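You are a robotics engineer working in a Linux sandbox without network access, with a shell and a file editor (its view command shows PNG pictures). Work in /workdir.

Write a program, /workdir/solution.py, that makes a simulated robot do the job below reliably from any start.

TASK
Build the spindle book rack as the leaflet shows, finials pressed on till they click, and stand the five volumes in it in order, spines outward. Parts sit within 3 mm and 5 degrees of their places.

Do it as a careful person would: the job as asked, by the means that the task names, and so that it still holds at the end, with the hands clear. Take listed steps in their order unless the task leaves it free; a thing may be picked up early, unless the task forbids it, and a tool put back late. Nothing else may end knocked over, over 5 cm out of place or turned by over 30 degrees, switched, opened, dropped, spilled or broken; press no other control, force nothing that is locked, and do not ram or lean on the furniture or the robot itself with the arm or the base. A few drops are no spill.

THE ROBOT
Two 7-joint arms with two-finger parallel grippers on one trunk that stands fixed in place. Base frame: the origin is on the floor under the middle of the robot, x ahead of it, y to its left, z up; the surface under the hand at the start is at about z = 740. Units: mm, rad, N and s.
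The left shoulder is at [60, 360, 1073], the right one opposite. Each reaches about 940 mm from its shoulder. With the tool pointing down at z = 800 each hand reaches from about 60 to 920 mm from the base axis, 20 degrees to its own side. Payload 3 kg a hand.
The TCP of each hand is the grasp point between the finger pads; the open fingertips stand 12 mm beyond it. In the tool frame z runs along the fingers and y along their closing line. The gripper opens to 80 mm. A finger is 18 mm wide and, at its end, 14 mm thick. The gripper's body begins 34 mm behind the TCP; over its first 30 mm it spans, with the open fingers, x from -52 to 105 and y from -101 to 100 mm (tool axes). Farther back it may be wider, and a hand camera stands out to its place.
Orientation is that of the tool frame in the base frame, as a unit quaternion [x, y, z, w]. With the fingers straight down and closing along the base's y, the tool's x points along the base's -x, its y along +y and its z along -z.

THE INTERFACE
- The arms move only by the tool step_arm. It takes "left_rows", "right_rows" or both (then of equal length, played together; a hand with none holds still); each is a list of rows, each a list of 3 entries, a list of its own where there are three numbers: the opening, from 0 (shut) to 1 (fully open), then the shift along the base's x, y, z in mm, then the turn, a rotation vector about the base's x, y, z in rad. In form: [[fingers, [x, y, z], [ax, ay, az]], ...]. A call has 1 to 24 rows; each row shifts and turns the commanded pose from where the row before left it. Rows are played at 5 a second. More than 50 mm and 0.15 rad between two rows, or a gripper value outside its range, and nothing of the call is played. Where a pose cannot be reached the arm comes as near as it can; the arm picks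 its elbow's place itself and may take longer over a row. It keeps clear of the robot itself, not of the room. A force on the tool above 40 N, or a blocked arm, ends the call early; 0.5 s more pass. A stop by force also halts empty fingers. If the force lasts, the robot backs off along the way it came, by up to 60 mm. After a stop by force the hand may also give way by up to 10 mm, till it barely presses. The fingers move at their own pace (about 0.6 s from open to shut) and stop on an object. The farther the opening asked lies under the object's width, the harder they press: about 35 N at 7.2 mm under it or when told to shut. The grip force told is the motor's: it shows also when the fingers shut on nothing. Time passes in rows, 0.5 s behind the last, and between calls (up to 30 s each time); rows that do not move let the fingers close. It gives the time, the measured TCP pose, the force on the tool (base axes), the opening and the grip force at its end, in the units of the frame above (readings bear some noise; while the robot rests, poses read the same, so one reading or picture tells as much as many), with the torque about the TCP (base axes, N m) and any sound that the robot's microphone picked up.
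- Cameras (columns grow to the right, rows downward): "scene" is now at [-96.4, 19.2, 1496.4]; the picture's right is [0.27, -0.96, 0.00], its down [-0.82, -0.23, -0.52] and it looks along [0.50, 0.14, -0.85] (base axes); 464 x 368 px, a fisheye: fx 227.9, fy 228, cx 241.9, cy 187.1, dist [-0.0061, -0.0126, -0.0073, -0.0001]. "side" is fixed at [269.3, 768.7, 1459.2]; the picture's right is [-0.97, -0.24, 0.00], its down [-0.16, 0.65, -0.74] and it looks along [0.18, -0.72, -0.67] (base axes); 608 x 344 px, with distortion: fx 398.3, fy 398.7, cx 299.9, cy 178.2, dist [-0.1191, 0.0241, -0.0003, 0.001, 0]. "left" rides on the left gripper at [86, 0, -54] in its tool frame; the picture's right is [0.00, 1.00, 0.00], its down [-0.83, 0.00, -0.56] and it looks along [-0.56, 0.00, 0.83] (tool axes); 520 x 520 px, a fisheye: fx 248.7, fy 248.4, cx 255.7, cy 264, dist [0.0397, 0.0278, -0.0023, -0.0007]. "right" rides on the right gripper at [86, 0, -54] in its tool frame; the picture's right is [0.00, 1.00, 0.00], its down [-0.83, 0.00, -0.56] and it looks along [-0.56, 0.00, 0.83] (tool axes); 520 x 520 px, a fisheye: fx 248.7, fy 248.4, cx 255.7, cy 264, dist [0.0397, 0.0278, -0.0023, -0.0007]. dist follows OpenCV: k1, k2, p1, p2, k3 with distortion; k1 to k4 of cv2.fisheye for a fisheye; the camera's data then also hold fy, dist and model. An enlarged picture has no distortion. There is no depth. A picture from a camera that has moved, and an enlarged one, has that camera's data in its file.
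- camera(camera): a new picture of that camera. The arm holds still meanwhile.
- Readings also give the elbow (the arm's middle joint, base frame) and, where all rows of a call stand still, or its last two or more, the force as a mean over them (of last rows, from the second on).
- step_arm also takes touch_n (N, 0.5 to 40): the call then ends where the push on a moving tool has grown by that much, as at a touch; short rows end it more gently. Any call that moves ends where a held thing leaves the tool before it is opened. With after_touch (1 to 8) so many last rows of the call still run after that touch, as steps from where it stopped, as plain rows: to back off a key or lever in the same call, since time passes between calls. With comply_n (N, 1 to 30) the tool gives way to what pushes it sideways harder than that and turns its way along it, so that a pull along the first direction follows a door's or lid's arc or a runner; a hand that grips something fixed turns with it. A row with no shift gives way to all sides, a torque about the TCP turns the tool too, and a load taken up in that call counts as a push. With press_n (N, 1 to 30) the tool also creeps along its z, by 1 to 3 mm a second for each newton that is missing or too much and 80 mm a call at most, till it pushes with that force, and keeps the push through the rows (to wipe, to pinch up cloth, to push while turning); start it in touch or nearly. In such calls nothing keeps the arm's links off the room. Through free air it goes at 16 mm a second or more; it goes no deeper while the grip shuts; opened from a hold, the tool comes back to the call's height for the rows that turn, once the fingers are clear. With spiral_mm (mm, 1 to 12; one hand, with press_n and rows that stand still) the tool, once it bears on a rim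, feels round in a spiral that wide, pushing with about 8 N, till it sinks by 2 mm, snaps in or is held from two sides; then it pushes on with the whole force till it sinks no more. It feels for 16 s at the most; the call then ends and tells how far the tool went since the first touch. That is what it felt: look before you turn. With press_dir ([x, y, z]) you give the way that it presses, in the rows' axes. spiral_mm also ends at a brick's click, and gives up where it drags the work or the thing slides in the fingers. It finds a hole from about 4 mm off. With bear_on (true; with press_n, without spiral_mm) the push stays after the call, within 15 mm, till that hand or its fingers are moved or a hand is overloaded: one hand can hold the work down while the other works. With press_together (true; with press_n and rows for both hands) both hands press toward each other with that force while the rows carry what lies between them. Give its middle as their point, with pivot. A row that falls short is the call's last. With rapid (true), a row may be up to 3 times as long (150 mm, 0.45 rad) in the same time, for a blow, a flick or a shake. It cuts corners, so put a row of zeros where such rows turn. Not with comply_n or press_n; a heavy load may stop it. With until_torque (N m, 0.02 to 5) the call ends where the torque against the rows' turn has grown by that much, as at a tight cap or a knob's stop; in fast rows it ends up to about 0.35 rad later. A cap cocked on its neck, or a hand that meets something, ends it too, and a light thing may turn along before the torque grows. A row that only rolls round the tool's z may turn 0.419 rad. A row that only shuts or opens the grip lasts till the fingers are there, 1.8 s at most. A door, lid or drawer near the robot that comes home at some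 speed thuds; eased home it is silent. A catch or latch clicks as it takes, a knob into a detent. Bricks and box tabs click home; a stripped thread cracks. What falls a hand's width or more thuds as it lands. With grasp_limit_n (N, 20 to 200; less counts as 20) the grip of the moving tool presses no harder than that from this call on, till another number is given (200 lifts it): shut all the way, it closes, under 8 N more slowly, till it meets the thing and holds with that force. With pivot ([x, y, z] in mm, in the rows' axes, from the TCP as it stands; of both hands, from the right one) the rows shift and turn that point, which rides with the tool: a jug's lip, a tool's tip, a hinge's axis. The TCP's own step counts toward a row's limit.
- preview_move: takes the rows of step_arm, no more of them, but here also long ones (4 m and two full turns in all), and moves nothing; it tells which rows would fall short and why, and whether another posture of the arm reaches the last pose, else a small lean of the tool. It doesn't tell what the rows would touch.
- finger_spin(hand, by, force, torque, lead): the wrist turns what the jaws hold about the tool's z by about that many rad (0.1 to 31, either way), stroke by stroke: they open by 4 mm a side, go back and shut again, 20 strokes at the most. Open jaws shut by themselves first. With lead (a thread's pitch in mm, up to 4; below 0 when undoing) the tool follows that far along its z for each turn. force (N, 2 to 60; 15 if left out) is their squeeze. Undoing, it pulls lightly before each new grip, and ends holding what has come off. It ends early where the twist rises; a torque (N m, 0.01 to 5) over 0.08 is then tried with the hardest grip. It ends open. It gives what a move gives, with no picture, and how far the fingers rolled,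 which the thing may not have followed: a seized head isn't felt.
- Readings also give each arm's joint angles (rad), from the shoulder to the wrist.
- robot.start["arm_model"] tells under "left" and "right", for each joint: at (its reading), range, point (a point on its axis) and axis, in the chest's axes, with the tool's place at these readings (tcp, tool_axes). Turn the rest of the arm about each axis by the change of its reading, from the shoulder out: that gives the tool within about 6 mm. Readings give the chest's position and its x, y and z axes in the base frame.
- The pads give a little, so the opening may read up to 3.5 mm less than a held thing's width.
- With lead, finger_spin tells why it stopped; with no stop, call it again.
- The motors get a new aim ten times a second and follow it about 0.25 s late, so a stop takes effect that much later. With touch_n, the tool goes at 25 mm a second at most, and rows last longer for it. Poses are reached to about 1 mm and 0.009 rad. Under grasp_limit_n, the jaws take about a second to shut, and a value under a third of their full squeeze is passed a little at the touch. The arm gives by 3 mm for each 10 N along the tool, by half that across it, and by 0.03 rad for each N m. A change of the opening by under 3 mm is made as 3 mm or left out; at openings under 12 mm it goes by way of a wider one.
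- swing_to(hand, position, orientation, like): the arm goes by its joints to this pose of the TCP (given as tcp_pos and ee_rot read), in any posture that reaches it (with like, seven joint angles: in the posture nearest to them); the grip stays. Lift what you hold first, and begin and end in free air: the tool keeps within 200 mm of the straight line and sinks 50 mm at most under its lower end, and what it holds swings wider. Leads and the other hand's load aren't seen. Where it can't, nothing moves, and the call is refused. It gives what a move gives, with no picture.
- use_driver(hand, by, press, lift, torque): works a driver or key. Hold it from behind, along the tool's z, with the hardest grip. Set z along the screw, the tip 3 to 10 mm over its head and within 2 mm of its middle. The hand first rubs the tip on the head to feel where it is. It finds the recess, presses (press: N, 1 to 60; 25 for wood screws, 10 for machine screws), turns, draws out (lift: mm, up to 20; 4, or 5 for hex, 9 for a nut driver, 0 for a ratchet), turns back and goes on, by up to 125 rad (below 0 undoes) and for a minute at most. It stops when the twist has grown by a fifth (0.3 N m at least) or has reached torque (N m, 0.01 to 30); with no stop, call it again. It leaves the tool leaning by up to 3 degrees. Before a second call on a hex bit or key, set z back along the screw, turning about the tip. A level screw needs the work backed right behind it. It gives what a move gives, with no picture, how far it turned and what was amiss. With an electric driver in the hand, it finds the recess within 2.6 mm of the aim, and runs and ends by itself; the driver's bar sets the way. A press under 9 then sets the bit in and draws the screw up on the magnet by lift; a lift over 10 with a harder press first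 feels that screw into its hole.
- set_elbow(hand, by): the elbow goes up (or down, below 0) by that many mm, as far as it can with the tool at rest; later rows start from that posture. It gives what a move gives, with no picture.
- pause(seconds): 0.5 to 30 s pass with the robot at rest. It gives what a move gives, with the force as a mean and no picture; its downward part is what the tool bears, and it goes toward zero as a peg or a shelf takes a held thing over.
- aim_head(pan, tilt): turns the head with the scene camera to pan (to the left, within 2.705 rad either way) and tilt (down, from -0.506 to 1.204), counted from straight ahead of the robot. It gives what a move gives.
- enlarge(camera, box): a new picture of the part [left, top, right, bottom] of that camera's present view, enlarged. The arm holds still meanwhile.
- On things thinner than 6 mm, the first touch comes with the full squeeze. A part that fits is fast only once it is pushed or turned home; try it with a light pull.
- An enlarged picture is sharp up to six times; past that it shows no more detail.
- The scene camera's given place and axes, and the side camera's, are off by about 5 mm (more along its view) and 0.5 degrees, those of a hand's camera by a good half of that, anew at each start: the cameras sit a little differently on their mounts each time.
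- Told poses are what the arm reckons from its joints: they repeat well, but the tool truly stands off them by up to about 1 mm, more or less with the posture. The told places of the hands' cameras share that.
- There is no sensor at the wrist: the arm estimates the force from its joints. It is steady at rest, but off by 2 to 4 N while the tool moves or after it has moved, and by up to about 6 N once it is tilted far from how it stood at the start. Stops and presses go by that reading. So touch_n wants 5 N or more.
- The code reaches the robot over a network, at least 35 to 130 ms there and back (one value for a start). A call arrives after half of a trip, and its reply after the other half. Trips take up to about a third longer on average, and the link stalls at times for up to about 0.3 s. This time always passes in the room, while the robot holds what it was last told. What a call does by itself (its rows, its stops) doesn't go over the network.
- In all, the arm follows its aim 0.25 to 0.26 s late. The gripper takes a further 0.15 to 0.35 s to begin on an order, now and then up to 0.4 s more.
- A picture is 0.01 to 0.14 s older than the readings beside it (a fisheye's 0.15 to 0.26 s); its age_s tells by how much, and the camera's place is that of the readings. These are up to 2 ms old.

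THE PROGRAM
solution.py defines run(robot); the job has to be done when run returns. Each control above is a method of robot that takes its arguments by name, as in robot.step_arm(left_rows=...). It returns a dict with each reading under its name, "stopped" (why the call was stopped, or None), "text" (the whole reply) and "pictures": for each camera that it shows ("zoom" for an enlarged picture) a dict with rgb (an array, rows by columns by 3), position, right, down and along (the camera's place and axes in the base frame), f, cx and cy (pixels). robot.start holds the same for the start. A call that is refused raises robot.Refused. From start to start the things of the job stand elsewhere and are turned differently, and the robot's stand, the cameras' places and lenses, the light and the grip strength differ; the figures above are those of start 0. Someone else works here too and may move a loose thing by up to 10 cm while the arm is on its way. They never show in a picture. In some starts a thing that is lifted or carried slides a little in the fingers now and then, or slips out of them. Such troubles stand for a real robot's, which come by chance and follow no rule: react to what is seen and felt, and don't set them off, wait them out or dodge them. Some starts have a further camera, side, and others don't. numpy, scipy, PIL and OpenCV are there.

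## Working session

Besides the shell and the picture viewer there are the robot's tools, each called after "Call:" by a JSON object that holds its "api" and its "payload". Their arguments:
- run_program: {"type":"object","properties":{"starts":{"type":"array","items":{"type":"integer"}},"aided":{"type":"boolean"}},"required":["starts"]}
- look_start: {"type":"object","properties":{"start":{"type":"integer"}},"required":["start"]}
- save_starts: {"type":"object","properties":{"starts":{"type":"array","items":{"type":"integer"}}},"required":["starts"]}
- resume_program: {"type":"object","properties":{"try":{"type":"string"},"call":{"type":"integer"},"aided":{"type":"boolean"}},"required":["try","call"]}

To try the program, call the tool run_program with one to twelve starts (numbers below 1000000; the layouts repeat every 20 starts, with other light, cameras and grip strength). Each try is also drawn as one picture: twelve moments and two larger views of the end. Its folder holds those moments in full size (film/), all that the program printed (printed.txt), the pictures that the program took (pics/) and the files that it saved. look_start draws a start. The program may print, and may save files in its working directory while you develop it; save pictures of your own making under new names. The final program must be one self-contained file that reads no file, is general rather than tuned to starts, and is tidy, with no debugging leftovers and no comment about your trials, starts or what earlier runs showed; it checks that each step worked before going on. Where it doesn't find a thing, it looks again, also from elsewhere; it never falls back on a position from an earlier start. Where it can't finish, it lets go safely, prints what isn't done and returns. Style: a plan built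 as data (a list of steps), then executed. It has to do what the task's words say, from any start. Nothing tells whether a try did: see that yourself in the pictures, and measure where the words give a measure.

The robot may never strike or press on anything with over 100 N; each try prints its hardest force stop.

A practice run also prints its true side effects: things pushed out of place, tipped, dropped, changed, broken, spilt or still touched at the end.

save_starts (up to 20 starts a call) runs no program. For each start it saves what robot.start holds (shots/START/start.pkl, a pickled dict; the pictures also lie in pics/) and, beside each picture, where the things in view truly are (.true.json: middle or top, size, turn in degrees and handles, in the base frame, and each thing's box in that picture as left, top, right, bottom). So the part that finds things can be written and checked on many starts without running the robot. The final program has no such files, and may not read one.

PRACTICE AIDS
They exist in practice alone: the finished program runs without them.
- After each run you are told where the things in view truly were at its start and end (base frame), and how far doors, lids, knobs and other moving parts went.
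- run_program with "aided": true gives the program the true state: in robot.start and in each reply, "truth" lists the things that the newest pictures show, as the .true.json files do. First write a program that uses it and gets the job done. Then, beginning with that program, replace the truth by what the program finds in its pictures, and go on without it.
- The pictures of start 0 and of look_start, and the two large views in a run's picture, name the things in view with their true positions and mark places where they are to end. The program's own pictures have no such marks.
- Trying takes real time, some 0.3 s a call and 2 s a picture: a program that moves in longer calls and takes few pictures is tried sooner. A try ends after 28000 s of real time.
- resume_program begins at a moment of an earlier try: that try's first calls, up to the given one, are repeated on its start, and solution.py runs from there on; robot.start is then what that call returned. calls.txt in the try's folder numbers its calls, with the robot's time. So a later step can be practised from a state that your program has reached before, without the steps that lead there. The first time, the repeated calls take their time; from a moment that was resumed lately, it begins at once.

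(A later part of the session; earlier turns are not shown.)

```bash
cd /workdir && cat dev/src/55_plan.py
```

```text
# ---------------------------------------------------------------- planning

TAKE_PLAY, LEAVE_PLAY = 9.0, 6.0  # how much wider than the part the jaws stand to take it and to leave it
LOOK_RISE = 40.0
HOOK_PLAY = 3.0
ROLL_HOLD = 5.0  # how far a fingertip reaches over a rail's edge to roll it
CLEAR_HEIGHTS = (TABLE + 155, TABLE + 200)  # over the rack, and over the books in it


@dataclass
class Way:
    """One way to take a part or to leave it, with the tool's pose for that."""
    cost: float
    hand: Hand = None
    grip: Grip = None
    tool: np.ndarray = None
    target: np.ndarray = None
    release: float = 0.0


NO_WAY = Way(np.inf)


def cheapest(ways):
    return min(ways, key=lambda way: way.cost, default=NO_WAY)


def above(tools, height):
    """Tool poses that far back along the way they come in: from above, and square to the closing line."""
    raised = np.array(tools)
    raised[..., :3, 3] += height * unit(Z - raised[..., 2:3, 1] * raised[..., :3, 1])
    return raised


def rate(hand, tools, opening, obstacles):
    """How awkward each of these tool poses is when it is reached from above; infinite if it cannot be."""
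    shape, tools = tools.shape[:-2], tools.reshape(-1, 4, 4)
    body, obstacles = PALM + fingers(opening), obstacles + hand.other_arm
    roll = np.abs(tools[:, 2, 1])
    costs = np.where((body.lowest(tools) > TABLE - 1) & (roll < 0.55), 0.0, np.inf)
    for pose, cost in hand.setbacks:
        turned = np.degrees(length(tools[:, :3, :3] - pose[:3, :3]).max(1))
        apart = np.maximum(turned, length(tools[:, :2, 3] - pose[:2, 3]))
        costs += np.where(apart < 10, cost, np.where(apart < 35, min(cost, 6) / 2, 0))
    for lift in (0, 15, 30, 45, 65, 90):
        open_ = np.isfinite(costs)
        gaps = body.gaps(above(tools[open_], lift), obstacles, 12.0)
        costs[open_] = np.maximum(costs[open_], np.where(gaps > hand.clearance, (12 - gaps) ** 2 / 20, np.inf))
    for lift in (0, 140):
        open_ = np.isfinite(costs)
        if open_.any():
            angles, spare = hand.kinematics.solve(shift(z=lift) @ tools[open_])
            gaps = hand.kinematics.link_gaps(angles, obstacles)
            strain = (20 * np.maximum(0.55 - spare, 0) ** 2 + 0.1 * (angles[:, 4] ** 2 + angles[:, 6] ** 2)
                      + np.maximum(35 - gaps, 0) / 20)
            costs[open_] += np.where((spare > 0.1) & (gaps > 8), strain, np.inf)
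    return (costs + 10 * roll + length(tools[:, :2, 3] - hand.kinematics.shoulder[:2]) / 400).reshape(shape)


def rate_grips(hand, grips, places, play, obstacles):
    """The tool's pose for each grip on a part at each of the places, and how awkward it is."""
    tools = np.array([places @ grip.pose for grip in grips])
    costs, widths = np.zeros(tools.shape[:-2]), np.array([grip.width for grip in grips])
    for width in set(widths):
        costs[widths == width] = rate(hand, tools[widths == width], min(width + play, 80), obstacles)
    return tools, costs


def ways_to_take(world, hand, thing, poses=None, grips=None):
    """For each grip, the best way to take the thing where it is; or, for each of other poses, those ways."""
    kind, grips = thing.kind, grips or thing.kind.grips
    places = np.array([thing.pose] if poses is None else poses)
    turns = np.eye(4)[None] if kind.shape.turned and places[0, 2, 2] < 0.7 else kind.turns()
    tools, costs = rate_grips(hand, grips, places[:, None] @ turns, TAKE_PLAY, world.obstacles(thing))
    ways = [[Way(cost.min() + grip.cost, hand, grip, tool[cost.argmin()], place @ turns[cost.argmin()])
             for grip, cost, tool in zip(grips, costs[:, k], tools[:, k])] for k, place in enumerate(places)]
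    return ways[0] if poses is None else ways


def ways_to_seat(world, hand, seat, thing=None, grips=None):
    """For each grip, the best way to let a part down into its seat."""
    kind, grips = KINDS[seat.part], grips or KINDS[seat.part].grips
    targets = world.rack @ seat.pose @ kind.turns()
    lifts = np.array([shift(z=release) for release in kind.releases])
    yielding = map(world.seated, VOLUME_SEATS if seat in VOLUME_SEATS else ())
    tools, costs = rate_grips(hand, grips, lifts[:, None] @ targets, LEAVE_PLAY, world.obstacles(thing, *yielding))
    costs += 0.15 * np.array(kind.releases)[:, None]
    best = [np.unravel_index(cost.argmin(), cost.shape) for cost in costs]
    return [Way(cost[i, j], hand, grip, tool[i, j], targets[j], kind.releases[i])
            for grip, cost, tool, (i, j) in zip(grips, costs, tools, best)]


def fingertips(tilt):
    """The tool's pose with the lowest edge of its fingertips level with the origin."""
    return pointing((0, 0, 9 * abs(np.sin(np.radians(tilt)))), 0, tilt) @ shift(z=-12)


def way_to_touch(hands, tools, opening, touched, obstacles, motions=()):
    """The best of these tool poses at which only the fingers touch some boxes; they are then to make these motions."""
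    tools = np.array(tools)
    leans = np.degrees(np.arccos(np.clip(-tools[:, 2, 2], -1, 1)))
    awkward = np.where(PALM.gaps(tools, touched) > 3, leans / 5, np.inf)
    paths, ways = np.array([tools, *(motion @ tools for motion in motions)]), []
    for hand in hands:
        costs = rate(hand, paths, opening, obstacles).max(0) + awkward
        ways.append(Way(costs.min(), hand, Grip(np.eye(4), opening), tools[costs.argmin()]))
    return cheapest(ways)


def way_to_press(world, hands, thing):
    """The best way to set the shut fingers on the top of a thing; on a short rail, toward its lap."""
    top = [*apply(thing.pose, 28 * X * (thing.kind.shape is SHORT_RAIL))[:2], thing.boxes.corners()[:, 2].max()]
    tools = [flat(*top, yaw) @ fingertips(tilt) for yaw in range(0, 360, 15) for tilt in (0, -10, -20, -30)]
    return way_to_touch(hands, tools, 0, thing.boxes, world.obstacles(thing))


def hooks(edge, depth, play):
    """Tool poses with the fingers that deep behind an edge, whose x points away from the thing, leaning over it."""
    return [edge @ flat(play + depth * np.tan(lean) + 9 * np.cos(lean), 0, -depth, yaw)
            @ fingertips(sign * np.degrees(lean))
            for yaw, sign in ((0, -1), (180, 1)) for lean in np.radians(range(0, 51, 5))]


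def prods(edge, depth, play):
    """Tool poses with the back of one shut finger that deep behind such an edge."""
    return [edge @ flat(play + 14.5, 0, -depth, yaw) @ fingertips(tilt)
            for yaw in (90, -90) for tilt in range(-30, 41, 10)]


def top_edges(thing):
    """A frame on each upper edge of the box round a thing, with x outward, and the edge's length."""
    axis = min(thing.pose[:3, :3].T, key=lambda axis: abs(axis[2]))
    for yaw in range(0, 360, 45 if thing.kind.shape is FINIAL else 90):
        facing = turn(Z, np.degrees(np.arctan2(axis[1], axis[0])) + yaw)
        x, y, z = thing.kind.shape.boxes.at(inverse(facing) @ thing.pose).corners().T
        yield facing @ shift(x.max(), (y.max() + y.min()) / 2, z.max()), np.ptp(y)


def take_costs(world, hands, thing, poses):
    """How awkward it is to take the thing at each of these poses, by any grip."""
    grips = [grip for _, grips in thing.stages() for grip in grips]
    return np.min([[cheapest(ways).cost for ways in ways_to_take(world, hand, thing, poses, grips)]
                   for hand in hands], 0)


def can_take(world, hands, thing):
    return take_costs(world, hands, thing, [thing.pose])[0] < np.inf


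def way_to_push(world, hands, thing):
    """How to push a thing over the table or the base, or off what else it lies on, to where it can be taken."""
    boxes, obstacles = thing.kind.shape.boxes, world.obstacles(thing)
    tight = min(4.0, boxes.gaps(thing.pose, obstacles)[0] - 2)
    fall = shift(z=0.0 if world.over_rack(thing) else min(0.0, TABLE - boxes.lowest(thing.pose)))
    ways = []
    for edge, span in top_edges(thing):
        goals = np.array([shift(*-far * edge[:3, 0]) @ thing.pose for far in range(10, 230, 10)])
        goals = goals[np.minimum.accumulate(boxes.gaps(goals, obstacles)) > tight]
        goals = goals[boxes.gaps(fall @ goals, obstacles) > -1]
        good = world.bears(boxes, goals) & (take_costs(world, hands, thing, fall @ goals) < 12) if len(goals) else []
        goal = next((goal for goal, before, there in zip(goals[1:], good, good[1:]) if before and there), None)
        for depth, play, squeeze in ((10, 3, 0), (6, 1.5, 0), (3, 0, 0), (3, 0, 2.5)) if goal is not None else ():
            motions = [shift(*share * (where(goal) - where(thing.pose))) for share in (0.25, 0.5, 0.75, 1)]
            for touches, opening in ((hooks, float(np.clip(span - 40, 0, 80))), (prods, 0)):
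                tools = touches(edge, depth, play)
                way = way_to_touch(hands, tools, opening, thing.boxes, obstacles.grown(-squeeze), motions)
                way.cost, way.target = way.cost + distance(goal, thing.pose) / 20 + 30 / depth + 4 * squeeze, goal
                ways.append(way)
    return cheapest(ways)


def way_to_roll(world, hands, thing):
    """How to set a fingertip on an upper edge of a rolled rail (the target), to drag it over toward its foot."""
    obstacles, ways = world.obstacles(thing), []
    for edge, span in top_edges(thing) if thing in world.lying() else ():
        drag = shift(*20 * edge[:3, 0])
        if span > 50 and edge[:3, 0] @ thing.pose[:3, 2] < 0.5 and thing.boxes.gaps(drag, obstacles)[0] > 0:
            tools = [edge @ flat(-ROLL_HOLD - 25, 0, 0, yaw) @ fingertips(tilt)
                     for yaw in (90, -90) for tilt in (0, -10, -20, -30)]
            ways.append(way_to_touch(hands, tools, 50, thing.boxes, obstacles, [shift(z=-10) @ drag]))
            ways[-1].target = edge
    return cheapest(ways)


def far_side(rack):
    """The rack's frame, turned such that its y points away from the robot."""
    return rack if rack[0, 1] > 0 else rack @ turn(Z, 180)


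def way_to_draw(world, hands, goal):
    """The best way to set the open fingers behind the base, to draw it to goal."""
    motion = goal @ inverse(world.rack)
    for depth, play in ((13, HOOK_PLAY), (10, 2), (7, 1.5), (4, 1)):
        tools = hooks(far_side(world.rack) @ flat(0, 72.6, 34, 90), depth, play)
        way = way_to_touch(hands, tools, 80, BASE.boxes.at(world.rack), world.obstacles(BASE), [motion])
        if way.cost < np.inf:
            break
    return way


def direct_way(world, hands, thing, seat):
    """The best way to take the thing such that the same grip also seats it."""
    ways = []
    for hand in hands:
        takes = [way for way in ways_to_take(world, hand, thing) if way.cost < np.inf]
        if takes:
            for take, leave in zip(takes, ways_to_seat(world, hand, seat, thing, [way.grip for way in takes])):
                take.cost += leave.cost
                ways.append(take)
    return cheapest(ways)


def shortlist(ways_of, hands):
    """Each hand's two best ways."""
    return [way for hand in hands for way in sorted(ways_of(hand), key=lambda way: way.cost)[:2] if way.cost < np.inf]


def way_to_shift(world, later, hands, thing, rest, grips, sequels):
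    """How to take the thing by one of the grips, and where to leave it in that rest, such that in the later world it
    can be taken as one of the sequels needs."""
    kind = thing.kind
    takes = shortlist(lambda hand: ways_to_take(world, hand, thing, grips=grips), hands)
    if not takes:
        return NO_WAY, NO_WAY
    yaws = np.arange(0, kind.period if rest is UPRIGHT else 360, 15 if kind.shape is LONG_RAIL else 30)
    spots = world.spots[np.argsort(length(world.spots - where(later.rack)[:2] + (220, 0)))]
    poses = np.array([flat(*spot, TABLE, yaw) @ rest for spot in spots for yaw in yaws])
    poses = poses[world.bears(kind.shape.boxes, poses)]
    gaps = kind.shape.boxes.gaps(poses, world.obstacles(thing) + later.obstacles(thing))
    poses = np.concatenate([poses[gaps > 38], poses[(gaps > 12) & (gaps <= 38)]])
    for first in range(0, len(poses), 120):
        some = poses[first:first + 120]
        onward = np.min([[ways[0].cost + way.cost for ways in ways_to_take(later, way.hand, thing, some, [way.grip])]
                         for way in sequels], 0)
        pairs = [(take.cost + leave.cost + cost, take, leave) for take in takes
                 for (leave,), cost in zip(ways_to_take(world, take.hand, thing, some, [take.grip]), onward)]
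        cost, take, leave = min(pairs, key=lambda pair: pair[0])
        if cost < np.inf:
            return take, leave
    return NO_WAY, NO_WAY


def detour(world, later, hands, thing, seat):
    """How to take the thing now and where to leave it, so that in the later world it can be taken and seated;
    or else how to get it a stage nearer to that."""
    sequels = shortlist(lambda hand: ways_to_seat(later, hand, seat, thing), hands)
    for rest, grips in thing.kind.stages if sequels else ():
        take, leave = way_to_shift(world, later, hands, thing, rest, grips, sequels)
        if take.cost < np.inf:
            return take, leave
        sequels = [Way(grip.cost, hand, grip) for hand in hands for grip in grips]
    return NO_WAY, NO_WAY


def way_to_lay(world, hands, thing):
    """How to take a rolled rail, and where to leave it on the same face, with room to both sides of it."""
    (rest, grips), = thing.stages()
    sequels = [Way(0.0, hand, Grip(grips[0].pose, 70)) for hand in hands]
    return way_to_shift(world, world, hands, thing, rest, grips, sequels)


def blockers(world, hands, thing):
    """The parts that have to come out of the rack again for a thing in it to be taken, or else to be pushed clear;
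    the last fitted comes first."""
    def frees(out, push):
        opened = copy.copy(world)
        opened.things = [other for other in world.things if other not in out]
        return way_to_push(opened, hands, thing).cost < np.inf if push else can_take(opened, hands, thing)

    seats = DIVIDER_SEATS if any(map(world.seated, FINIAL_SEATS)) else SEATS
    out = [world.seated(seat) for seat in seats if world.seated(seat)]
    for push in (False, True):
        if "volume" in thing.part or frees([], push):
            break
        if frees(out, push):
            for part in list(out):
                under = [other for other in out[:out.index(part)] if other.part not in ("divider", part.part)]
                if not under and frees([other for other in out if other is not part], push):
                    out.remove(part)
            return out[::-1]
    return []


def rack_path(start, goal):
    """Poses of the rack as it slides from start to goal."""
    count = int(distance(start, goal) / 5 + angle(start, goal)) + 1
    return np.array([flat(*(where(start) + share * (where(goal) - where(start))),
                          heading(start) + share * wrap(heading(goal) - heading(start)))
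                     for share in np.arange(1, count + 1) / count])


def first_seat(world, thing):
    return next(seat for seat in SEATS if seat.part == thing.part and not world.seated(seat))


def roomy_pose(world, hands):
    """A pose of the rack, near the present one, at which the hands have room at every empty seat and loose part."""
    fixed = world.holders.boxes + world.backdrop
    tight = min(5.0, BASE.boxes.gaps(world.rack, fixed)[0] - 1)
    empty = sorted((seat for seat in SEATS if not world.seated(seat)), key=lambda seat: seat.part != "long rail")
    due = min(empty, key=SEATS.index)

    def gettable(thing, pose):
        now, then = (world.before(seat, pose, thing) for seat in (due, first_seat(world, thing)))
        return (can_take(now, hands, thing) or can_take(then, hands, thing)
                or way_to_push(now, hands, thing).cost < np.inf)

    def roomy(seat, pose, limit):
        limit += 4 * (seat.part != "long rail")
        return any(cheapest(ways_to_seat(world.before(seat, pose), hand, seat)).cost < limit for hand in hands)

    far = far_side(world.rack)
    moves = {(ahead * drift, -ahead, 0, np.clip(-wrap(heading(far), 90), -1, 1) * ahead * twist)
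             for ahead in range(0, 190, 10) for drift in (0, -0.2, 0.2) for twist in (0, 0.1)}
    moves = sorted(moves, key=lambda move: np.abs(move) @ (4, 1, 0, 4))
    poses = [far @ flat(*move) @ inverse(far) @ world.rack for move in moves]
    poses = [pose for pose in poses if BASE.boxes.gaps(rack_path(world.rack, pose), fixed).min() >= tight]
    trapped = [thing for thing in world.lying() if not gettable(thing, world.rack) and gettable(thing, shift(z=-1000))]
    for freed, limit in itertools.product((trapped, []), (6.0, np.inf)):
        for pose in poses:
            if all(gettable(thing, pose) for thing in freed) and all(roomy(seat, pose, limit) for seat in empty):
                return pose
    raise Trouble("there is no room for the hands at the rack")


def routes(hand, goal, obstacles, front):
    """Ways from where the hand is to goal, as legs of poses: up, across and down, turning well short of x = front.
    The last ones slant away from the other arm on their way up."""
    between, body = hand.kinematics.between, hand.body()

    def raised(pose, height):
        return shift(z=max(0.0, height - body.lowest(pose))) @ pose

    def drawn_back(pose, back):
        return shift(min(0.0, front - back - pose[0, 3])) @ pose

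    def free(legs, margins):
        poses = np.array([pose for leg in legs for pose in leg])
        if any((body.gaps(np.array(leg), obstacles) < margin).any() for leg, margin in zip(legs, margins)):
            return False
        angles, spare = hand.kinematics.solve(poses)
        return spare.min() > 0.02 and hand.kinematics.link_gaps(angles, obstacles).min() > 0

    start = hand.pose
    tight = min(10.0, body.gaps(np.array([start, goal]), obstacles).min() - 1)
    legs = [between(start, goal, 15)]
    if distance(start, goal) < 70 and angle(start, goal) < 25 and free(legs, [tight]):
        yield legs
    for away, margin, back, height in itertools.product((0, 50), (20, 6), (-1000, 130, 200, 270), CLEAR_HEIGHTS):
        over = [raised(shift(away, away * hand.side) @ start, height), raised(goal, height)]
        stops = [over[0], drawn_back(over[0], back), drawn_back(over[1], back), over[1]]
        across = [raised(pose, height) for a, b in zip(stops, stops[1:])
                  for pose in between(a, b, 14 if hand.load else 35)]
        legs = [between(start, over[0], 25), across, between(over[1], goal, 20)]
        if free(legs, [min(tight, 0), min(margin, body.gaps(np.array(over), obstacles).min() - 1), min(tight, 0)]):
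            yield legs
```

```bash
cd /workdir && cat dev/src/60_job.py
```

```text
# ---------------------------------------------------------------- doing the job

TRIES = 14


class Job:
    def __init__(self, robot):
        self.robot = robot
        self.hands = [Hand(robot, "right"), Hand(robot, "left")]
        self.world = World()

    # ------------------------------------------------------------ moving

    def straighten(self, hand):
        """Brings an arm whose elbow has strayed back into its usual posture, as far as there is room for that."""
        if hand.strays():
            hand.lift_elbow()
        if hand.strays():
            body, obstacles = hand.body(), self.world.obstacles(hand.load)
            up = shift(z=max(0.0, CLEAR_HEIGHTS[1] - body.lowest(hand.pose)))
            swing = up @ hand.kinematics.forward(np.linspace(hand.angles, hand.posture(), 12))[0]
            if body.gaps(swing, obstacles).min() > 30 and hand.reaches([up @ hand.pose]):
                hand.line(up @ hand.pose)
                hand.swing_back()

    def move(self, hand, goal):
        """Brings the hand to goal by a free way."""
        front = self.world.leaflet[0, 3] if self.world.leaflet is not None else np.inf
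        for legs in routes(hand, goal, self.world.obstacles(hand.load) + hand.other_arm, front):
            if len(legs) == 1 or hand.reaches(*legs):
                break
        else:
            hand.give_up(goal, f"the {hand.name} hand finds no free way")
        stopped = (hand.play([pose for leg in legs[:-1] for pose in leg + leg[-1:]])
                   or distance(hand.pose, goal) + angle(hand.pose, goal) > 3 and not hand.feel_to(goal, 20, 12, 3))
        if stopped:
            hand.give_up(goal, f"the {hand.name} hand was stopped on its way", 5)

    def park(self, hand):
        if distance(hand.pose, hand.home) > 20:
            self.straighten(hand)
            self.move(hand, hand.home)
            self.straighten(hand)

    def travel(self, hand, goal):
        """Brings the hand to goal, with the other one out of its way."""
        self.park(self.hands[hand is self.hands[0]])
        self.straighten(hand)
        self.move(hand, goal)

    def look_from(self, hand, x, y, z):
        self.travel(hand, hand.upright_at((x, y, z)))
        return hand.look()

    # ------------------------------------------------------------ looking round

    def find_base(self):
        hand = self.hands[0]
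        for x, y in ((400, -40), (520, 60), (400, 200), (520, -200)):
            found = find_rack(self.world, [self.look_from(hand, x, y, 1080)], WHOLE_TABLE, 2.5)
            if found.support > SEEN:
                self.world.rack = found.pose
                return
        raise Trouble("the base is not to be seen")

    def calibrate(self, hand):
        x, y, _ = where(self.world.rack)
        station = hand.upright_at((min(x - 60, 620), y, 980))
        base_views, finger_views = [], []
        for roll, opening in ((0, 80), (80, 24), (160, 52)):
            hand.set_fingers(opening)
            self.travel(hand, station @ turn(Z, hand.side * roll))
            base_views.append(hand.look(BASE.boxes.grown(15).at(self.world.rack).corners()))
            finger_views.append((hand.look(fingers(hand.gap)[::3].grown(8).at(hand.pose).corners()), hand.gap))
        found = calibrate_camera(hand, self.world.rack, base_views, finger_views)
        if found.support < 0.65:
            raise Trouble(f"the {hand.name} camera could not be calibrated")
        self.world.rack = found.pose

    def tour(self, hand):
        """Views of the hand's side of the table."""
        x, y, _ = where(self.world.rack)
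        hand.set_fingers(80)
        stations = ([(-20, 20), (-130, 90), (-10, 260), (-240, 150)] if hand.side > 0 else
                    [(-20, -20), (-130, -90), (-10, -250), (-20, -440), (-200, -420), (-240, -150)])
        return [self.look_from(hand, x + dx, y + dy, 1000) for dx, dy in stations]

    def survey(self):
        world = self.world = World()
        self.find_base()
        tours = []
        for hand in self.hands:
            self.calibrate(hand)
            tours.append(self.tour(hand))
        right, left = tours
        for part in ("divider", "spindle"):
            world.things += [Thing(part, pose) for pose in find_holder(world, right, part)]
        world.things += name_volumes(world, left, find_holder(world, left, "volume"), table_tint(world, left))
        find_backdrop(world, right[:3] + left[:2])
        find_missing(world, right + left)
        find_spots(world, right + left, table_tint(world, right + left))

    def look_round(self):
        """Checks all that is known of the loose parts, and looks for those that are missing."""
        world = self.world
        views = [view for hand in self.hands for view in self.tour(hand)]
        for thing in world.lying():
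            found = fit(thing.kind.shape, thing.pose, views, (1.5, 1.5, 1.5, 1, 1, 1), world.screens(thing))
            if found.support < GLIMPSED:
                world.lose(thing)
        find_missing(world, views)

    def views_of(self, boxes):
        """Enlarged views of what lies in these boxes, from several sides."""
        x, y, _ = boxes.middle()
        hand, views = self.hands[bool(y > self.world.rack[1, 3])], []
        hand.set_fingers(80)
        for dx, dy in ((-60, 0), (30, -110), (90, 0), (30, 110)):
            with contextlib.suppress(Trouble):
                self.travel(hand, hand.upright_at((min(x + dx, self.world.leaflet[0, 3] - 70), y + dy, 1010)))
                views.append(hand.look(boxes.corners()))
        if len(views) < 2:
            raise Trouble("the hand does not get a view")
        return views

    def examine_rails(self):
        """Finds out which way round each loose short rail lies."""
        for thing in self.world.loose("short rail"):
            if not thing.examined:
                found = match_short_rail(thing.pose, self.views_of(thing.boxes.grown(12)), self.world.screens(thing))
                self.confirm(thing, found)
                thing.examined = True

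    def confirm(self, thing, found):
        """Takes a thing to lie as it was found, unless it is not to be seen there."""
        unmoved = distance(found.pose, thing.pose) < 2.5
        if found.support < (GLIMPSED if unmoved or self.world.over_rack(thing) else SEEN):
            self.world.lose(thing)
            raise Trouble(f"the {thing.part} is not where it was")
        thing.pose = found.pose

    def search(self, lost, reach):
        """Looks for a lost part within reach of where it was, and makes sure of it from close by."""
        world, shape = self.world, lost.kind.shape
        low, high = around(shift(*lost.boxes.middle()), reach)
        views = self.views_of(Boxes.spanning((low[0], high[0], low[1], high[1], TABLE, TABLE + 90)))
        for thing in world.loose():
            if world.lodged(thing) and length(thing.boxes.middle()[:2] - lost.boxes.middle()[:2]) < 120:
                find_leaning(world, views, thing)
        for match in find_fallen(world, views, lost.kind, (low, high))[:3]:
            if match.support > 0.3:
                close = self.views_of(shape.boxes.grown(12).at(match.pose))
                found = best(match_fallen(shape, match.pose @ guise, close, world.screens(), doubt)
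                             for guise in lost.kind.guises() for doubt in (0.3, 1))
                new = not world.knows(lost.kind, found.pose)
                if new and found.support > GLIMPSED and world.holds_up(shape.boxes, found, 4):
                    return world.add(lost.part, levelled(shape, found.pose))

    def recover(self, count):
        """Gets the hands clear after a trouble, and finds out how things stand."""
        world = self.world
        for hand in self.hands:
            hand.settle()
            if hand.dropped():
                hand.load.pose = hand.load_pose()
                world.lose(hand.load)
                hand.load = None
            if not hand.load and hand.opening == 0:
                hand.set_fingers(hand.gap + TAKE_PLAY)
            if hand.body().gaps(hand.pose, world.obstacles(hand.load))[0] < 10:
                hand.rise(LOOK_RISE)
        if len(world.spots) and not any(hand.load for hand in self.hands):
            for thing in world.lost[::-1]:
                if world.missing(thing.part):
                    self.search(thing, 110 + 40 * (count % 3))
            if any(map(world.missing, KINDS)):
                self.look_round()
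            world.lost = [thing for thing in world.lost if world.missing(thing.part)]

    def attempt(self, step, *arguments):
        """Does a step of the plan; after a trouble it takes stock and tries again."""
        for hand in self.hands:
            hand.setbacks.clear()
        for count in range(1, TRIES + 1):
            for hand in self.hands:
                hand.clearance = np.interp(count, (3, 7), (2, -1))
            try:
                if count > 1:
                    self.recover(count - 2)
                return step(self, *arguments)
            except (Trouble, self.robot.Refused):
                if count == TRIES:
                    raise

    # ------------------------------------------------------------ taking and leaving

    def sight(self, hand, thing):
        """Measures a thing from close by."""
        shape, screens = thing.kind.shape, self.world.screens(thing)
        views = [hand.look(thing.boxes.grown(12).corners())]
        if shape is FINIAL and thing.pose[2, 2] < 0.7:
            self.confirm(thing, match_finial(thing.pose, views, screens))
        else:
            self.confirm(thing, match_resting(shape, thing.pose, views, screens))

    def approach(self, thing, way, opening):
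        """Brings the hand close over a thing, and gives the way's tool pose for where the thing is then seen."""
        hand, planned = way.hand, thing.pose
        hand.set_fingers(opening)
        self.travel(hand, above(way.tool, LOOK_RISE * (2 if thing.kind.shape is LONG_RAIL else 1)))
        self.sight(hand, thing)
        tool = thing.pose @ inverse(planned) @ way.tool
        if distance(tool, way.tool) > 5 or angle(tool, way.tool) > 12:
            raise Trouble(f"the {thing.part} lies otherwise than it did")
        hand.line(above(tool, 25))
        return tool

    def grasp(self, thing, way):
        """Shuts the jaws on a thing where it stands."""
        hand, thing.pose = way.hand, way.target
        tool = self.approach(thing, way, way.grip.width + TAKE_PLAY)
        if not hand.feel_to(tool, 8, 8, 2):
            hand.give_up(tool, f"the fingers met something on their way to the {thing.part}", 3)
        hand.width = way.grip.width
        hand.set_fingers(0)
        if not -3.5 < hand.gap - hand.width < 2:
            self.world.lose(thing)
            hand.give_up(tool, f"the jaws missed the {thing.part}", 3)

    def take(self, thing, way):
        hand = way.hand
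        self.grasp(thing, way)
        miss = inverse(hand.pose) @ thing.pose @ way.grip.pose
        miss = frame(where(miss) * (1, 0, 1), spin(rotvec(miss[:3, :3]) * Y))  # the jaws square the rest
        hand.load, hand.held, hand.knocked = thing, miss @ inverse(way.grip.pose), False
        hand.source = Way(0.0, hand, tool=hand.pose, target=thing.pose)
        if hand.line(above(hand.pose, 25), 8):
            raise Trouble(f"the {thing.part} did not come along")

    def let_go(self, hand):
        thing = hand.load
        thing.pose, hand.load = hand.load_pose(), None
        hand.set_fingers(hand.width + LEAVE_PLAY)
        hand.rise(max(LOOK_RISE, thing.boxes.corners()[:, 2].max() + 10 - fingers(hand.gap).lowest(hand.pose)))
        return thing

    def set_down(self, way):
        hand = way.hand
        self.travel(hand, shift(z=25) @ way.tool)
        hand.look()
        hand.line(shift(z=-1) @ way.target @ inverse(hand.held), 4, touch_n=6)
        thing = self.let_go(hand)
        thing.pose = way.target
        self.sight(hand, thing)

    def relocate(self, thing, take, leave):
        self.take(thing, take)
        self.set_down(leave)

    def empty_hands(self):
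        for hand in self.hands:
            if hand.load:
                self.set_down(hand.source)

    # ------------------------------------------------------------ the rack

    def measure_rack(self, views, about=np.eye(4), enough=0.33):
        """Fits the rack to the views, most closely at the pose about in its own frame; gives whether it is there."""
        world = self.world
        firm = [seat for seat in SEATS if seat not in VOLUME_SEATS]
        start = shift(z=TABLE - world.rack[2, 3]) @ world.rack @ about
        found = fit(world.rack_shape(firm).at(inverse(about)), start, views, (2, 2, 0.6, 0, 0, 0.8),
                    world.screens(BASE, *map(world.seated, firm)))
        if found.support > enough:
            world.move_rack(found.pose @ inverse(about))
        return found.support > enough

    def watch_rack(self, hand):
        """Looks whether the rack stands where it stood, and else for where it has gone."""
        world, before = self.world, self.world.rack
        views = [hand.look()]
        if not self.measure_rack(views, enough=SEEN):
            found = find_rack(world, views, around(before, 130))
            for dx, dy in ((-130, 0), (-40, 100), (-40, -100)):
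                if found.support < (GLIMPSED if distance(found.pose, before) < 5 else SEEN):
                    views.append(self.look_from(hand, *where(before)[:2] + (dx, dy), 1080))
                    found = find_rack(world, views, around(before, 130))
            if found.support < GLIMPSED:
                raise Trouble("the rack is not to be seen")
            if distance(found.pose, before) + angle(found.pose, before) > 6:
                world.move_rack(found.pose)
            self.measure_rack(views)
        return len(views) == 1 and distance(before, world.rack) < 5 and angle(before, world.rack) < 2

    def draw_rack(self, goal):
        world = self.world
        way = way_to_draw(world, self.hands, goal)
        if way.cost == np.inf:
            raise Trouble("there is no room for the fingers behind the base")
        hand, hook = way.hand, inverse(world.rack) @ way.tool
        hand.set_fingers(80)
        self.travel(hand, shift(z=100) @ way.tool)
        if not self.watch_rack(hand):
            raise Trouble("the rack is not where it was")
        self.move(hand, shift(z=25) @ world.rack @ hook)
        if not hand.feel_to(world.rack @ hook, 5, 8, 4):
            raise Trouble("the fingers met something behind the base")
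        tools = rack_path(world.rack, shift(-HOOK_PLAY - 6) @ goal) @ hook
        hand.play(list(tools), touch_n=35)
        world.move_rack(shift(HOOK_PLAY + 5) @ flat(*where(hand.pose @ inverse(hook))[:2], TABLE, heading(goal)))
        hand.line(shift(HOOK_PLAY + 2) @ hand.pose)
        hand.rise(100)
        self.watch_rack(hand)

    def push(self, thing, way):
        """Pushes a thing over the table with the fingers behind it."""
< truncated lines 317-328 >
...edge and follows it down as the foot slips back."""
        hand, edge, height = way.hand, inverse(thing.pose) @ way.target, way.target[2, 3] - TABLE
        tool = self.approach(thing, way, way.grip.width)
        if not hand.feel_to(tool, 3, 6, 2.5):
            hand.give_up(tool, f"the finger did not get onto the {thing.part}", 3)
        pivot = thing.pose @ edge @ shift(z=-height)
        arc = np.array([apply(pivot @ turn(Y, swing), (-ROLL_HOLD, 0, height)) for swing in (0, 0, *range(0, 71, 7))])
        hand.play([shift(*point - arc[0] - 3 * Z) @ tool for point in arc], touch_n=20)
        thing.pose = pivot @ shift(-8) @ turn(Y, 90) @ inverse(pivot) @ thing.pose
        hand.rise(LOOK_RISE + 10)
        self.sight(hand, thing)

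    def right(self, thing):
        """Gets a rolled rail a face nearer to its foot; gives whether that was done."""
        if way_to_roll(self.world, self.hands, thing).cost == np.inf:
            take, leave = way_to_lay(self.world, self.hands, thing)
            if take.cost < np.inf:
                self.relocate(thing, take, leave)
        way = way_to_roll(self.world, self.hands, thing)
        if way.cost < np.inf:
            self.roll(thing, way)
        return way.cost < np.inf

    def put_within_reach(self, thing, later, seat):
        """Moves a thing such that, in the later world, it can be taken to this seat; gives whether that was done."""
        world = self.world
        if thing.rolled:
            return self.right(thing)
        if not world.lodged(thing) and not can_take(world, self.hands, thing):
            way = way_to_push(world, self.hands, thing)
            if way.cost < np.inf:
                self.push(thing, way)
        take, leave = detour(world, later, self.hands, thing, seat)
        if take.cost < np.inf:
            self.relocate(thing, take, leave)
        return take.cost < np.inf

    def clear(self, goal):
        """Moves the loose parts that the rack will run into on its way to goal, or hide there."""
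        world = self.world
        for thing in 2 * world.lying():
            seat = first_seat(world, thing)
            later = world.before(seat, goal, thing)
            in_path = BASE.boxes.gaps(rack_path(world.rack, goal), thing.boxes).min() < 10
            now, then = (take_costs(some, self.hands, thing, [thing.pose])[0] for some in (world, later))
            if in_path or then >= max(8, now + 2):
                self.put_within_reach(thing, later, seat)

    def make_room(self):
        """Sees to it that the hands will have room at every seat and every loose part."""
        self.empty_hands()
        self.examine_rails()
        for _ in range(4):
            goal = roomy_pose(self.world, self.hands)
            self.clear(goal)
            if distance(goal, self.world.rack) < 1:
                return
            self.draw_rack(goal)

    # ------------------------------------------------------------ fitting the parts

    def fetch(self, seat):
        """Takes a part for this seat, first of all one that lies on the rack, and gives the hand that holds it."""
        world = self.world
        self.examine_rails()
        things = [thing for thing in world.loose(seat.part) if world.over_rack(thing)]
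        if not things and not shortlist(lambda hand: ways_to_seat(world, hand, seat), self.hands):
            self.make_room()
        things = things or world.loose(seat.part)
        if not things:
            raise Trouble(f"no {seat.part} is to be seen")
        for _ in range(5):
            way, thing = min(((direct_way(world, self.hands, thing, seat), thing) for thing in things),
                             key=lambda pair: pair[0].cost)
            if way.cost < np.inf:
                self.take(thing, way)
                return way.hand
            if not any(self.put_within_reach(thing, world, seat) for thing in things):
                break
        if any(thing in world.lying() for thing in things):
            self.make_room()
        raise Trouble(f"the {seat.part} cannot be got at")

    def bring(self, hand, seat):
        """Carries the load to above its seat, and gives the way to let it down."""
        world, thing = self.world, hand.load
        for _ in range(3):
            way = cheapest(ways_to_seat(world, hand, seat, thing, [Grip(inverse(hand.held), hand.width)]))
            if way.cost == np.inf:
                self.empty_hands()
                raise Trouble(f"there is no room for the hand at the {seat.name}")
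            way.target = inverse(world.rack) @ way.target
            height = max(CLEAR_HEIGHTS[seat in VOLUME_SEATS] - hand.body().lowest(way.tool), thing.kind.mouth + 25)
            self.travel(hand, shift(z=height) @ way.tool)
            if self.watch_rack(hand):
                return way
        raise Trouble("the rack does not stay in its place")

    def over(self, hand, way, height):
        """The tool's pose that holds the load that far over its seat."""
        return shift(z=height) @ self.world.rack @ way.target @ inverse(hand.held)

    def misplacement(self, hand, way):
        """The load's pose, counted from its seat."""
        return inverse(self.world.rack @ way.target) @ hand.load_pose()

    def look_at_mouth(self, hand, way):
        kind = hand.load.kind
        return hand.look(kind.shape.boxes.grown(14).at(self.world.rack @ way.target @ shift(z=kind.mouth)).corners())

    def measure_pin(self, views, seat):
        """Shifts the rack to where the views show the pin of this finial's seat; gives whether they do."""
        world = self.world
        found = fit(PIN, world.rack @ seat.pose, views, (2.5, 2.5, 1, 0, 0, 0))
        if found.support > GLIMPSED:
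            world.move_rack(found.pose @ inverse(seat.pose))
        return found.support > GLIMPSED

    def aim(self, hand, seat, way):
        """Brings the load squarely over the mouth of its seat."""
        world, mouth = self.world, hand.load.kind.mouth
        self.move(hand, self.over(hand, way, mouth + 16))
        sides = []
        if seat in RAIL_SEATS + FINIAL_SEATS:
            for aside in (-25, 25):
                pose = self.over(hand, way, mouth + 16) @ shift(y=aside)
                if hand.body().gaps(pose, world.obstacles(hand.load))[0] > 6:
                    hand.line(pose)
                    sides.append(self.look_at_mouth(hand, way))
            hand.line(self.over(hand, way, mouth + 16))
        for height in (8, 5, 5):
            views = sides + [self.look_at_mouth(hand, way)]
            if not (self.measure_pin(views, seat) if seat in FINIAL_SEATS else self.measure_rack(views, seat.pose)):
                raise Trouble("the rack is not where it was")
            error = self.misplacement(hand, way)
            if height == 5 and length(error[:2, 3]) < 0.8 and angle(error, np.eye(4)) < 1.2:
                break
            hand.line(self.over(hand, way, mouth + height))

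    def insert(self, hand, way):
        """Feels the load into its seat, and gives whether it went in. A rail may tip in the jaws instead. Once a short
        one is on both pins it is drawn outward and to the front, for the lap joint's shoulders to pass each other."""
        kind, outward = hand.load.kind, np.sign(way.target[0, 3])
        drawn = self.world.rack[:2, :2] @ (2 * outward, -2.3) * (kind.shape is SHORT_RAIL)
        for aside in [(0, 0)] + [far * side[:2] for far in (1.5, 3) for side in (X, -X, Y, -Y)]:
            target = shift(*aside) @ self.over(hand, way, 0)
            hand.line(shift(z=kind.mouth + 2) @ target)
            heights = np.linspace(kind.mouth, way.release, 7)
            hand.play([shift(*drawn * (z < 11.5), z) @ target for z in heights], touch_n=14)
            if kind.shape in (LONG_RAIL, SHORT_RAIL):
                hand.knocked = True
                self.look_at_mouth(hand, way)
            error = self.misplacement(hand, way)
            highest = apply(error, [-56 * X, 56 * X])[:, 2].max()
            if highest < max(0.6 * kind.mouth, way.release + 3.5) and angle(error, np.eye(4)) < 3.5:
                return True
        return False

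    def shelve(self, hand, way):
        """Feels a volume into its bay and lets it down, leaning it for the finger to get past the one to its left."""
        mouth = hand.load.kind.mouth
        for aside in (0, 2, -2, 4, -4):
            place = self.world.rack @ way.target @ shift(aside)
            hand.line(place @ shift(z=mouth + 2) @ inverse(hand.held))
            if not hand.line(place @ shift(z=26) @ inverse(hand.held), 4, touch_n=10):
                break
            hand.rise(5)
        else:
            return False
        for lean in (1, 2):
            tool = place @ shift(-0.4 * lean) @ turn(Y, lean) @ inverse(hand.held)
            hand.line(shift(z=24) @ tool)
            hand.line(shift(z=0.5) @ tool, 4, touch_n=8)
            if hand.pose[2, 3] - tool[2, 3] < 5:
                break
        return True

    def push_on(self, hand, way):
        """Feels a finial onto its pin along the camera's line of sight, pushes it home and gives whether it went on."""
        mouth, target = hand.load.kind.mouth, self.over(hand, way, 0)
        sight = unit(np.cross(target[:3, 1], Z))
        for off in (0, 1.3, -1.3, 2.6, -2.6, 3.9, -3.9):
            tool = shift(*off * sight) @ target
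            hand.line(shift(z=mouth + 3) @ tool)
            hand.line(tool, 2, touch_n=7)
            if hand.pose[2, 3] - target[2, 3] < 3.2:
                hand.line(shift(z=-11) @ tool, 1.5, touch_n=28)
                return True
            hand.rise(target[2, 3] + mouth + 3 - hand.pose[2, 3])
        return False

    def inspect(self, hand, seat):
        """The pose of the part in this seat, counted from its place; None if it is not seen there."""
        world, thing = self.world, self.world.seated(seat)
        view = hand.look(thing.kind.shape.boxes.grown(25).at(thing.pose).corners())
        self.measure_rack([view], seat.pose)
        if seat in VOLUME_SEATS:
            found = fit(thing.kind.shape, thing.pose, [view], (1.5, 3, 1, 0.5, 1.5, 1), world.screens(thing))
        else:
            found = refit(thing.kind.shape, thing.pose, [view], (1.5, 3, 3, 3, 3, 1), [shift(z=z) for z in (0, 6, 12)],
                          world.screens(thing))
        return inverse(thing.pose) @ found.pose if found.support > GLIMPSED else None

    def place(self, seat):
        """Puts a part into this seat, and gives whether it plainly sits right. A lap joint hides that from view."""
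        if any(hand.load and hand.load.part != seat.part for hand in self.hands):
            self.empty_hands()
        hand = next((hand for hand in self.hands if hand.load), None) or self.fetch(seat)
        clicks = hand.clicks
        lower = self.push_on if seat in FINIAL_SEATS else self.shelve if seat in VOLUME_SEATS else self.insert
        for _ in range(2):
            way = self.bring(hand, seat)
            self.aim(hand, seat, way)
            if lower(hand, way):
                break
            hand.rise(20)
        else:
            self.empty_hands()
            raise Trouble(f"the {seat.name} does not go in")
        thing = self.let_go(hand)
        thing.seat, thing.pose = seat, self.world.rack @ seat.pose
        plain = hand.clicks > clicks if seat in FINIAL_SEATS else seat.part != "short rail"
        return plain and seat.holds(self.inspect(hand, seat))

    def press(self, seat):
        """Presses a part home with the shut fingers. Gives how much too high it is felt to sit, and how it is seen."""
        world, thing = self.world, self.world.seated(seat)
        way = way_to_press(world, self.hands, thing)
        if way.cost == np.inf:
            raise Trouble(f"there is no room to press on the {seat.name}")
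        hand, tool = way.hand, inverse(world.rack) @ way.tool
        hand.set_fingers(0)
        self.travel(hand, shift(z=LOOK_RISE) @ way.tool)
        self.watch_rack(hand)
        self.move(hand, shift(z=LOOK_RISE) @ world.rack @ tool)
        self.inspect(hand, seat)
        tool = world.rack @ tool
        hand.line(shift(z=20) @ tool)
        hand.line(shift(z=-14) @ tool, 2, touch_n=32 if seat in FINIAL_SEATS else 12)
        felt = hand.pose[2, 3] - tool[2, 3]
        hand.line(shift(z=LOOK_RISE) @ tool)
        return felt, self.inspect(hand, seat)

    def install(self, seat):
        """Sees to it that this seat has its part, and that the part sits right."""
        world = self.world
        if not world.seated(seat) and self.place(seat):
            return
        thing, (felt, seen) = world.seated(seat), self.press(seat)
        if -6 < felt < 2.8 and (seat not in VOLUME_SEATS or seen is None or seat.holds(seen)):
            return
        if felt <= -6 or seen is None:
            world.lose(thing)
            raise Trouble(f"the {seat.name} is not in its place")
        if seat not in FINIAL_SEATS or length(seen[:2, 3]) > 7:  # pulling at a finial on its pin would wreck the rack
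            thing.seat, thing.pose, thing.examined = None, thing.pose @ seen, False
        raise Trouble(f"the {seat.name} does not sit right")

    def dig_out(self, thing):
        """Gets a thing that lies in the rack back onto the table, and first the fitted parts that are in the way.
        One that is due next and can be taken is left there."""
        world = self.world
        out = blockers(world, self.hands, thing)
        due = next(seat for seat in SEATS if not world.seated(seat))
        for part in out + [thing] if out or thing.part != due.part else ():
            self.empty_hands()
            seat, part.seat = part.seat or first_seat(world, part), None
            if not self.put_within_reach(part, world.before(seat, world.rack, part), seat):
                raise Trouble(f"the {part.part} cannot be got out of the rack")

    def build_up_to(self, seat):
        """Fills this seat, and before it those whose parts had to come out again."""
        world = self.world
        for thing in world.loose():
            if world.over_rack(thing) and not any(thing is hand.load for hand in self.hands):
                self.dig_out(thing)
        for due in SEATS[:SEATS.index(seat) + 1]:
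            if due is seat or not world.seated(due):
                self.install(due)

    def withdraw(self):
        self.empty_hands()
        for hand in self.hands:
            self.park(hand)

    def abandon(self):
        """Puts any load back, or else down on what lies under it, and takes the hands away."""
        with contextlib.suppress(Trouble, self.robot.Refused):
            self.attempt(Job.withdraw)
        for hand in self.hands:
            with contextlib.suppress(Trouble, self.robot.Refused):
                if hand.load:
                    hand.line(shift(z=TABLE - hand.body().lowest(hand.pose)) @ hand.pose, 5, touch_n=6)
                    self.let_go(hand)
```

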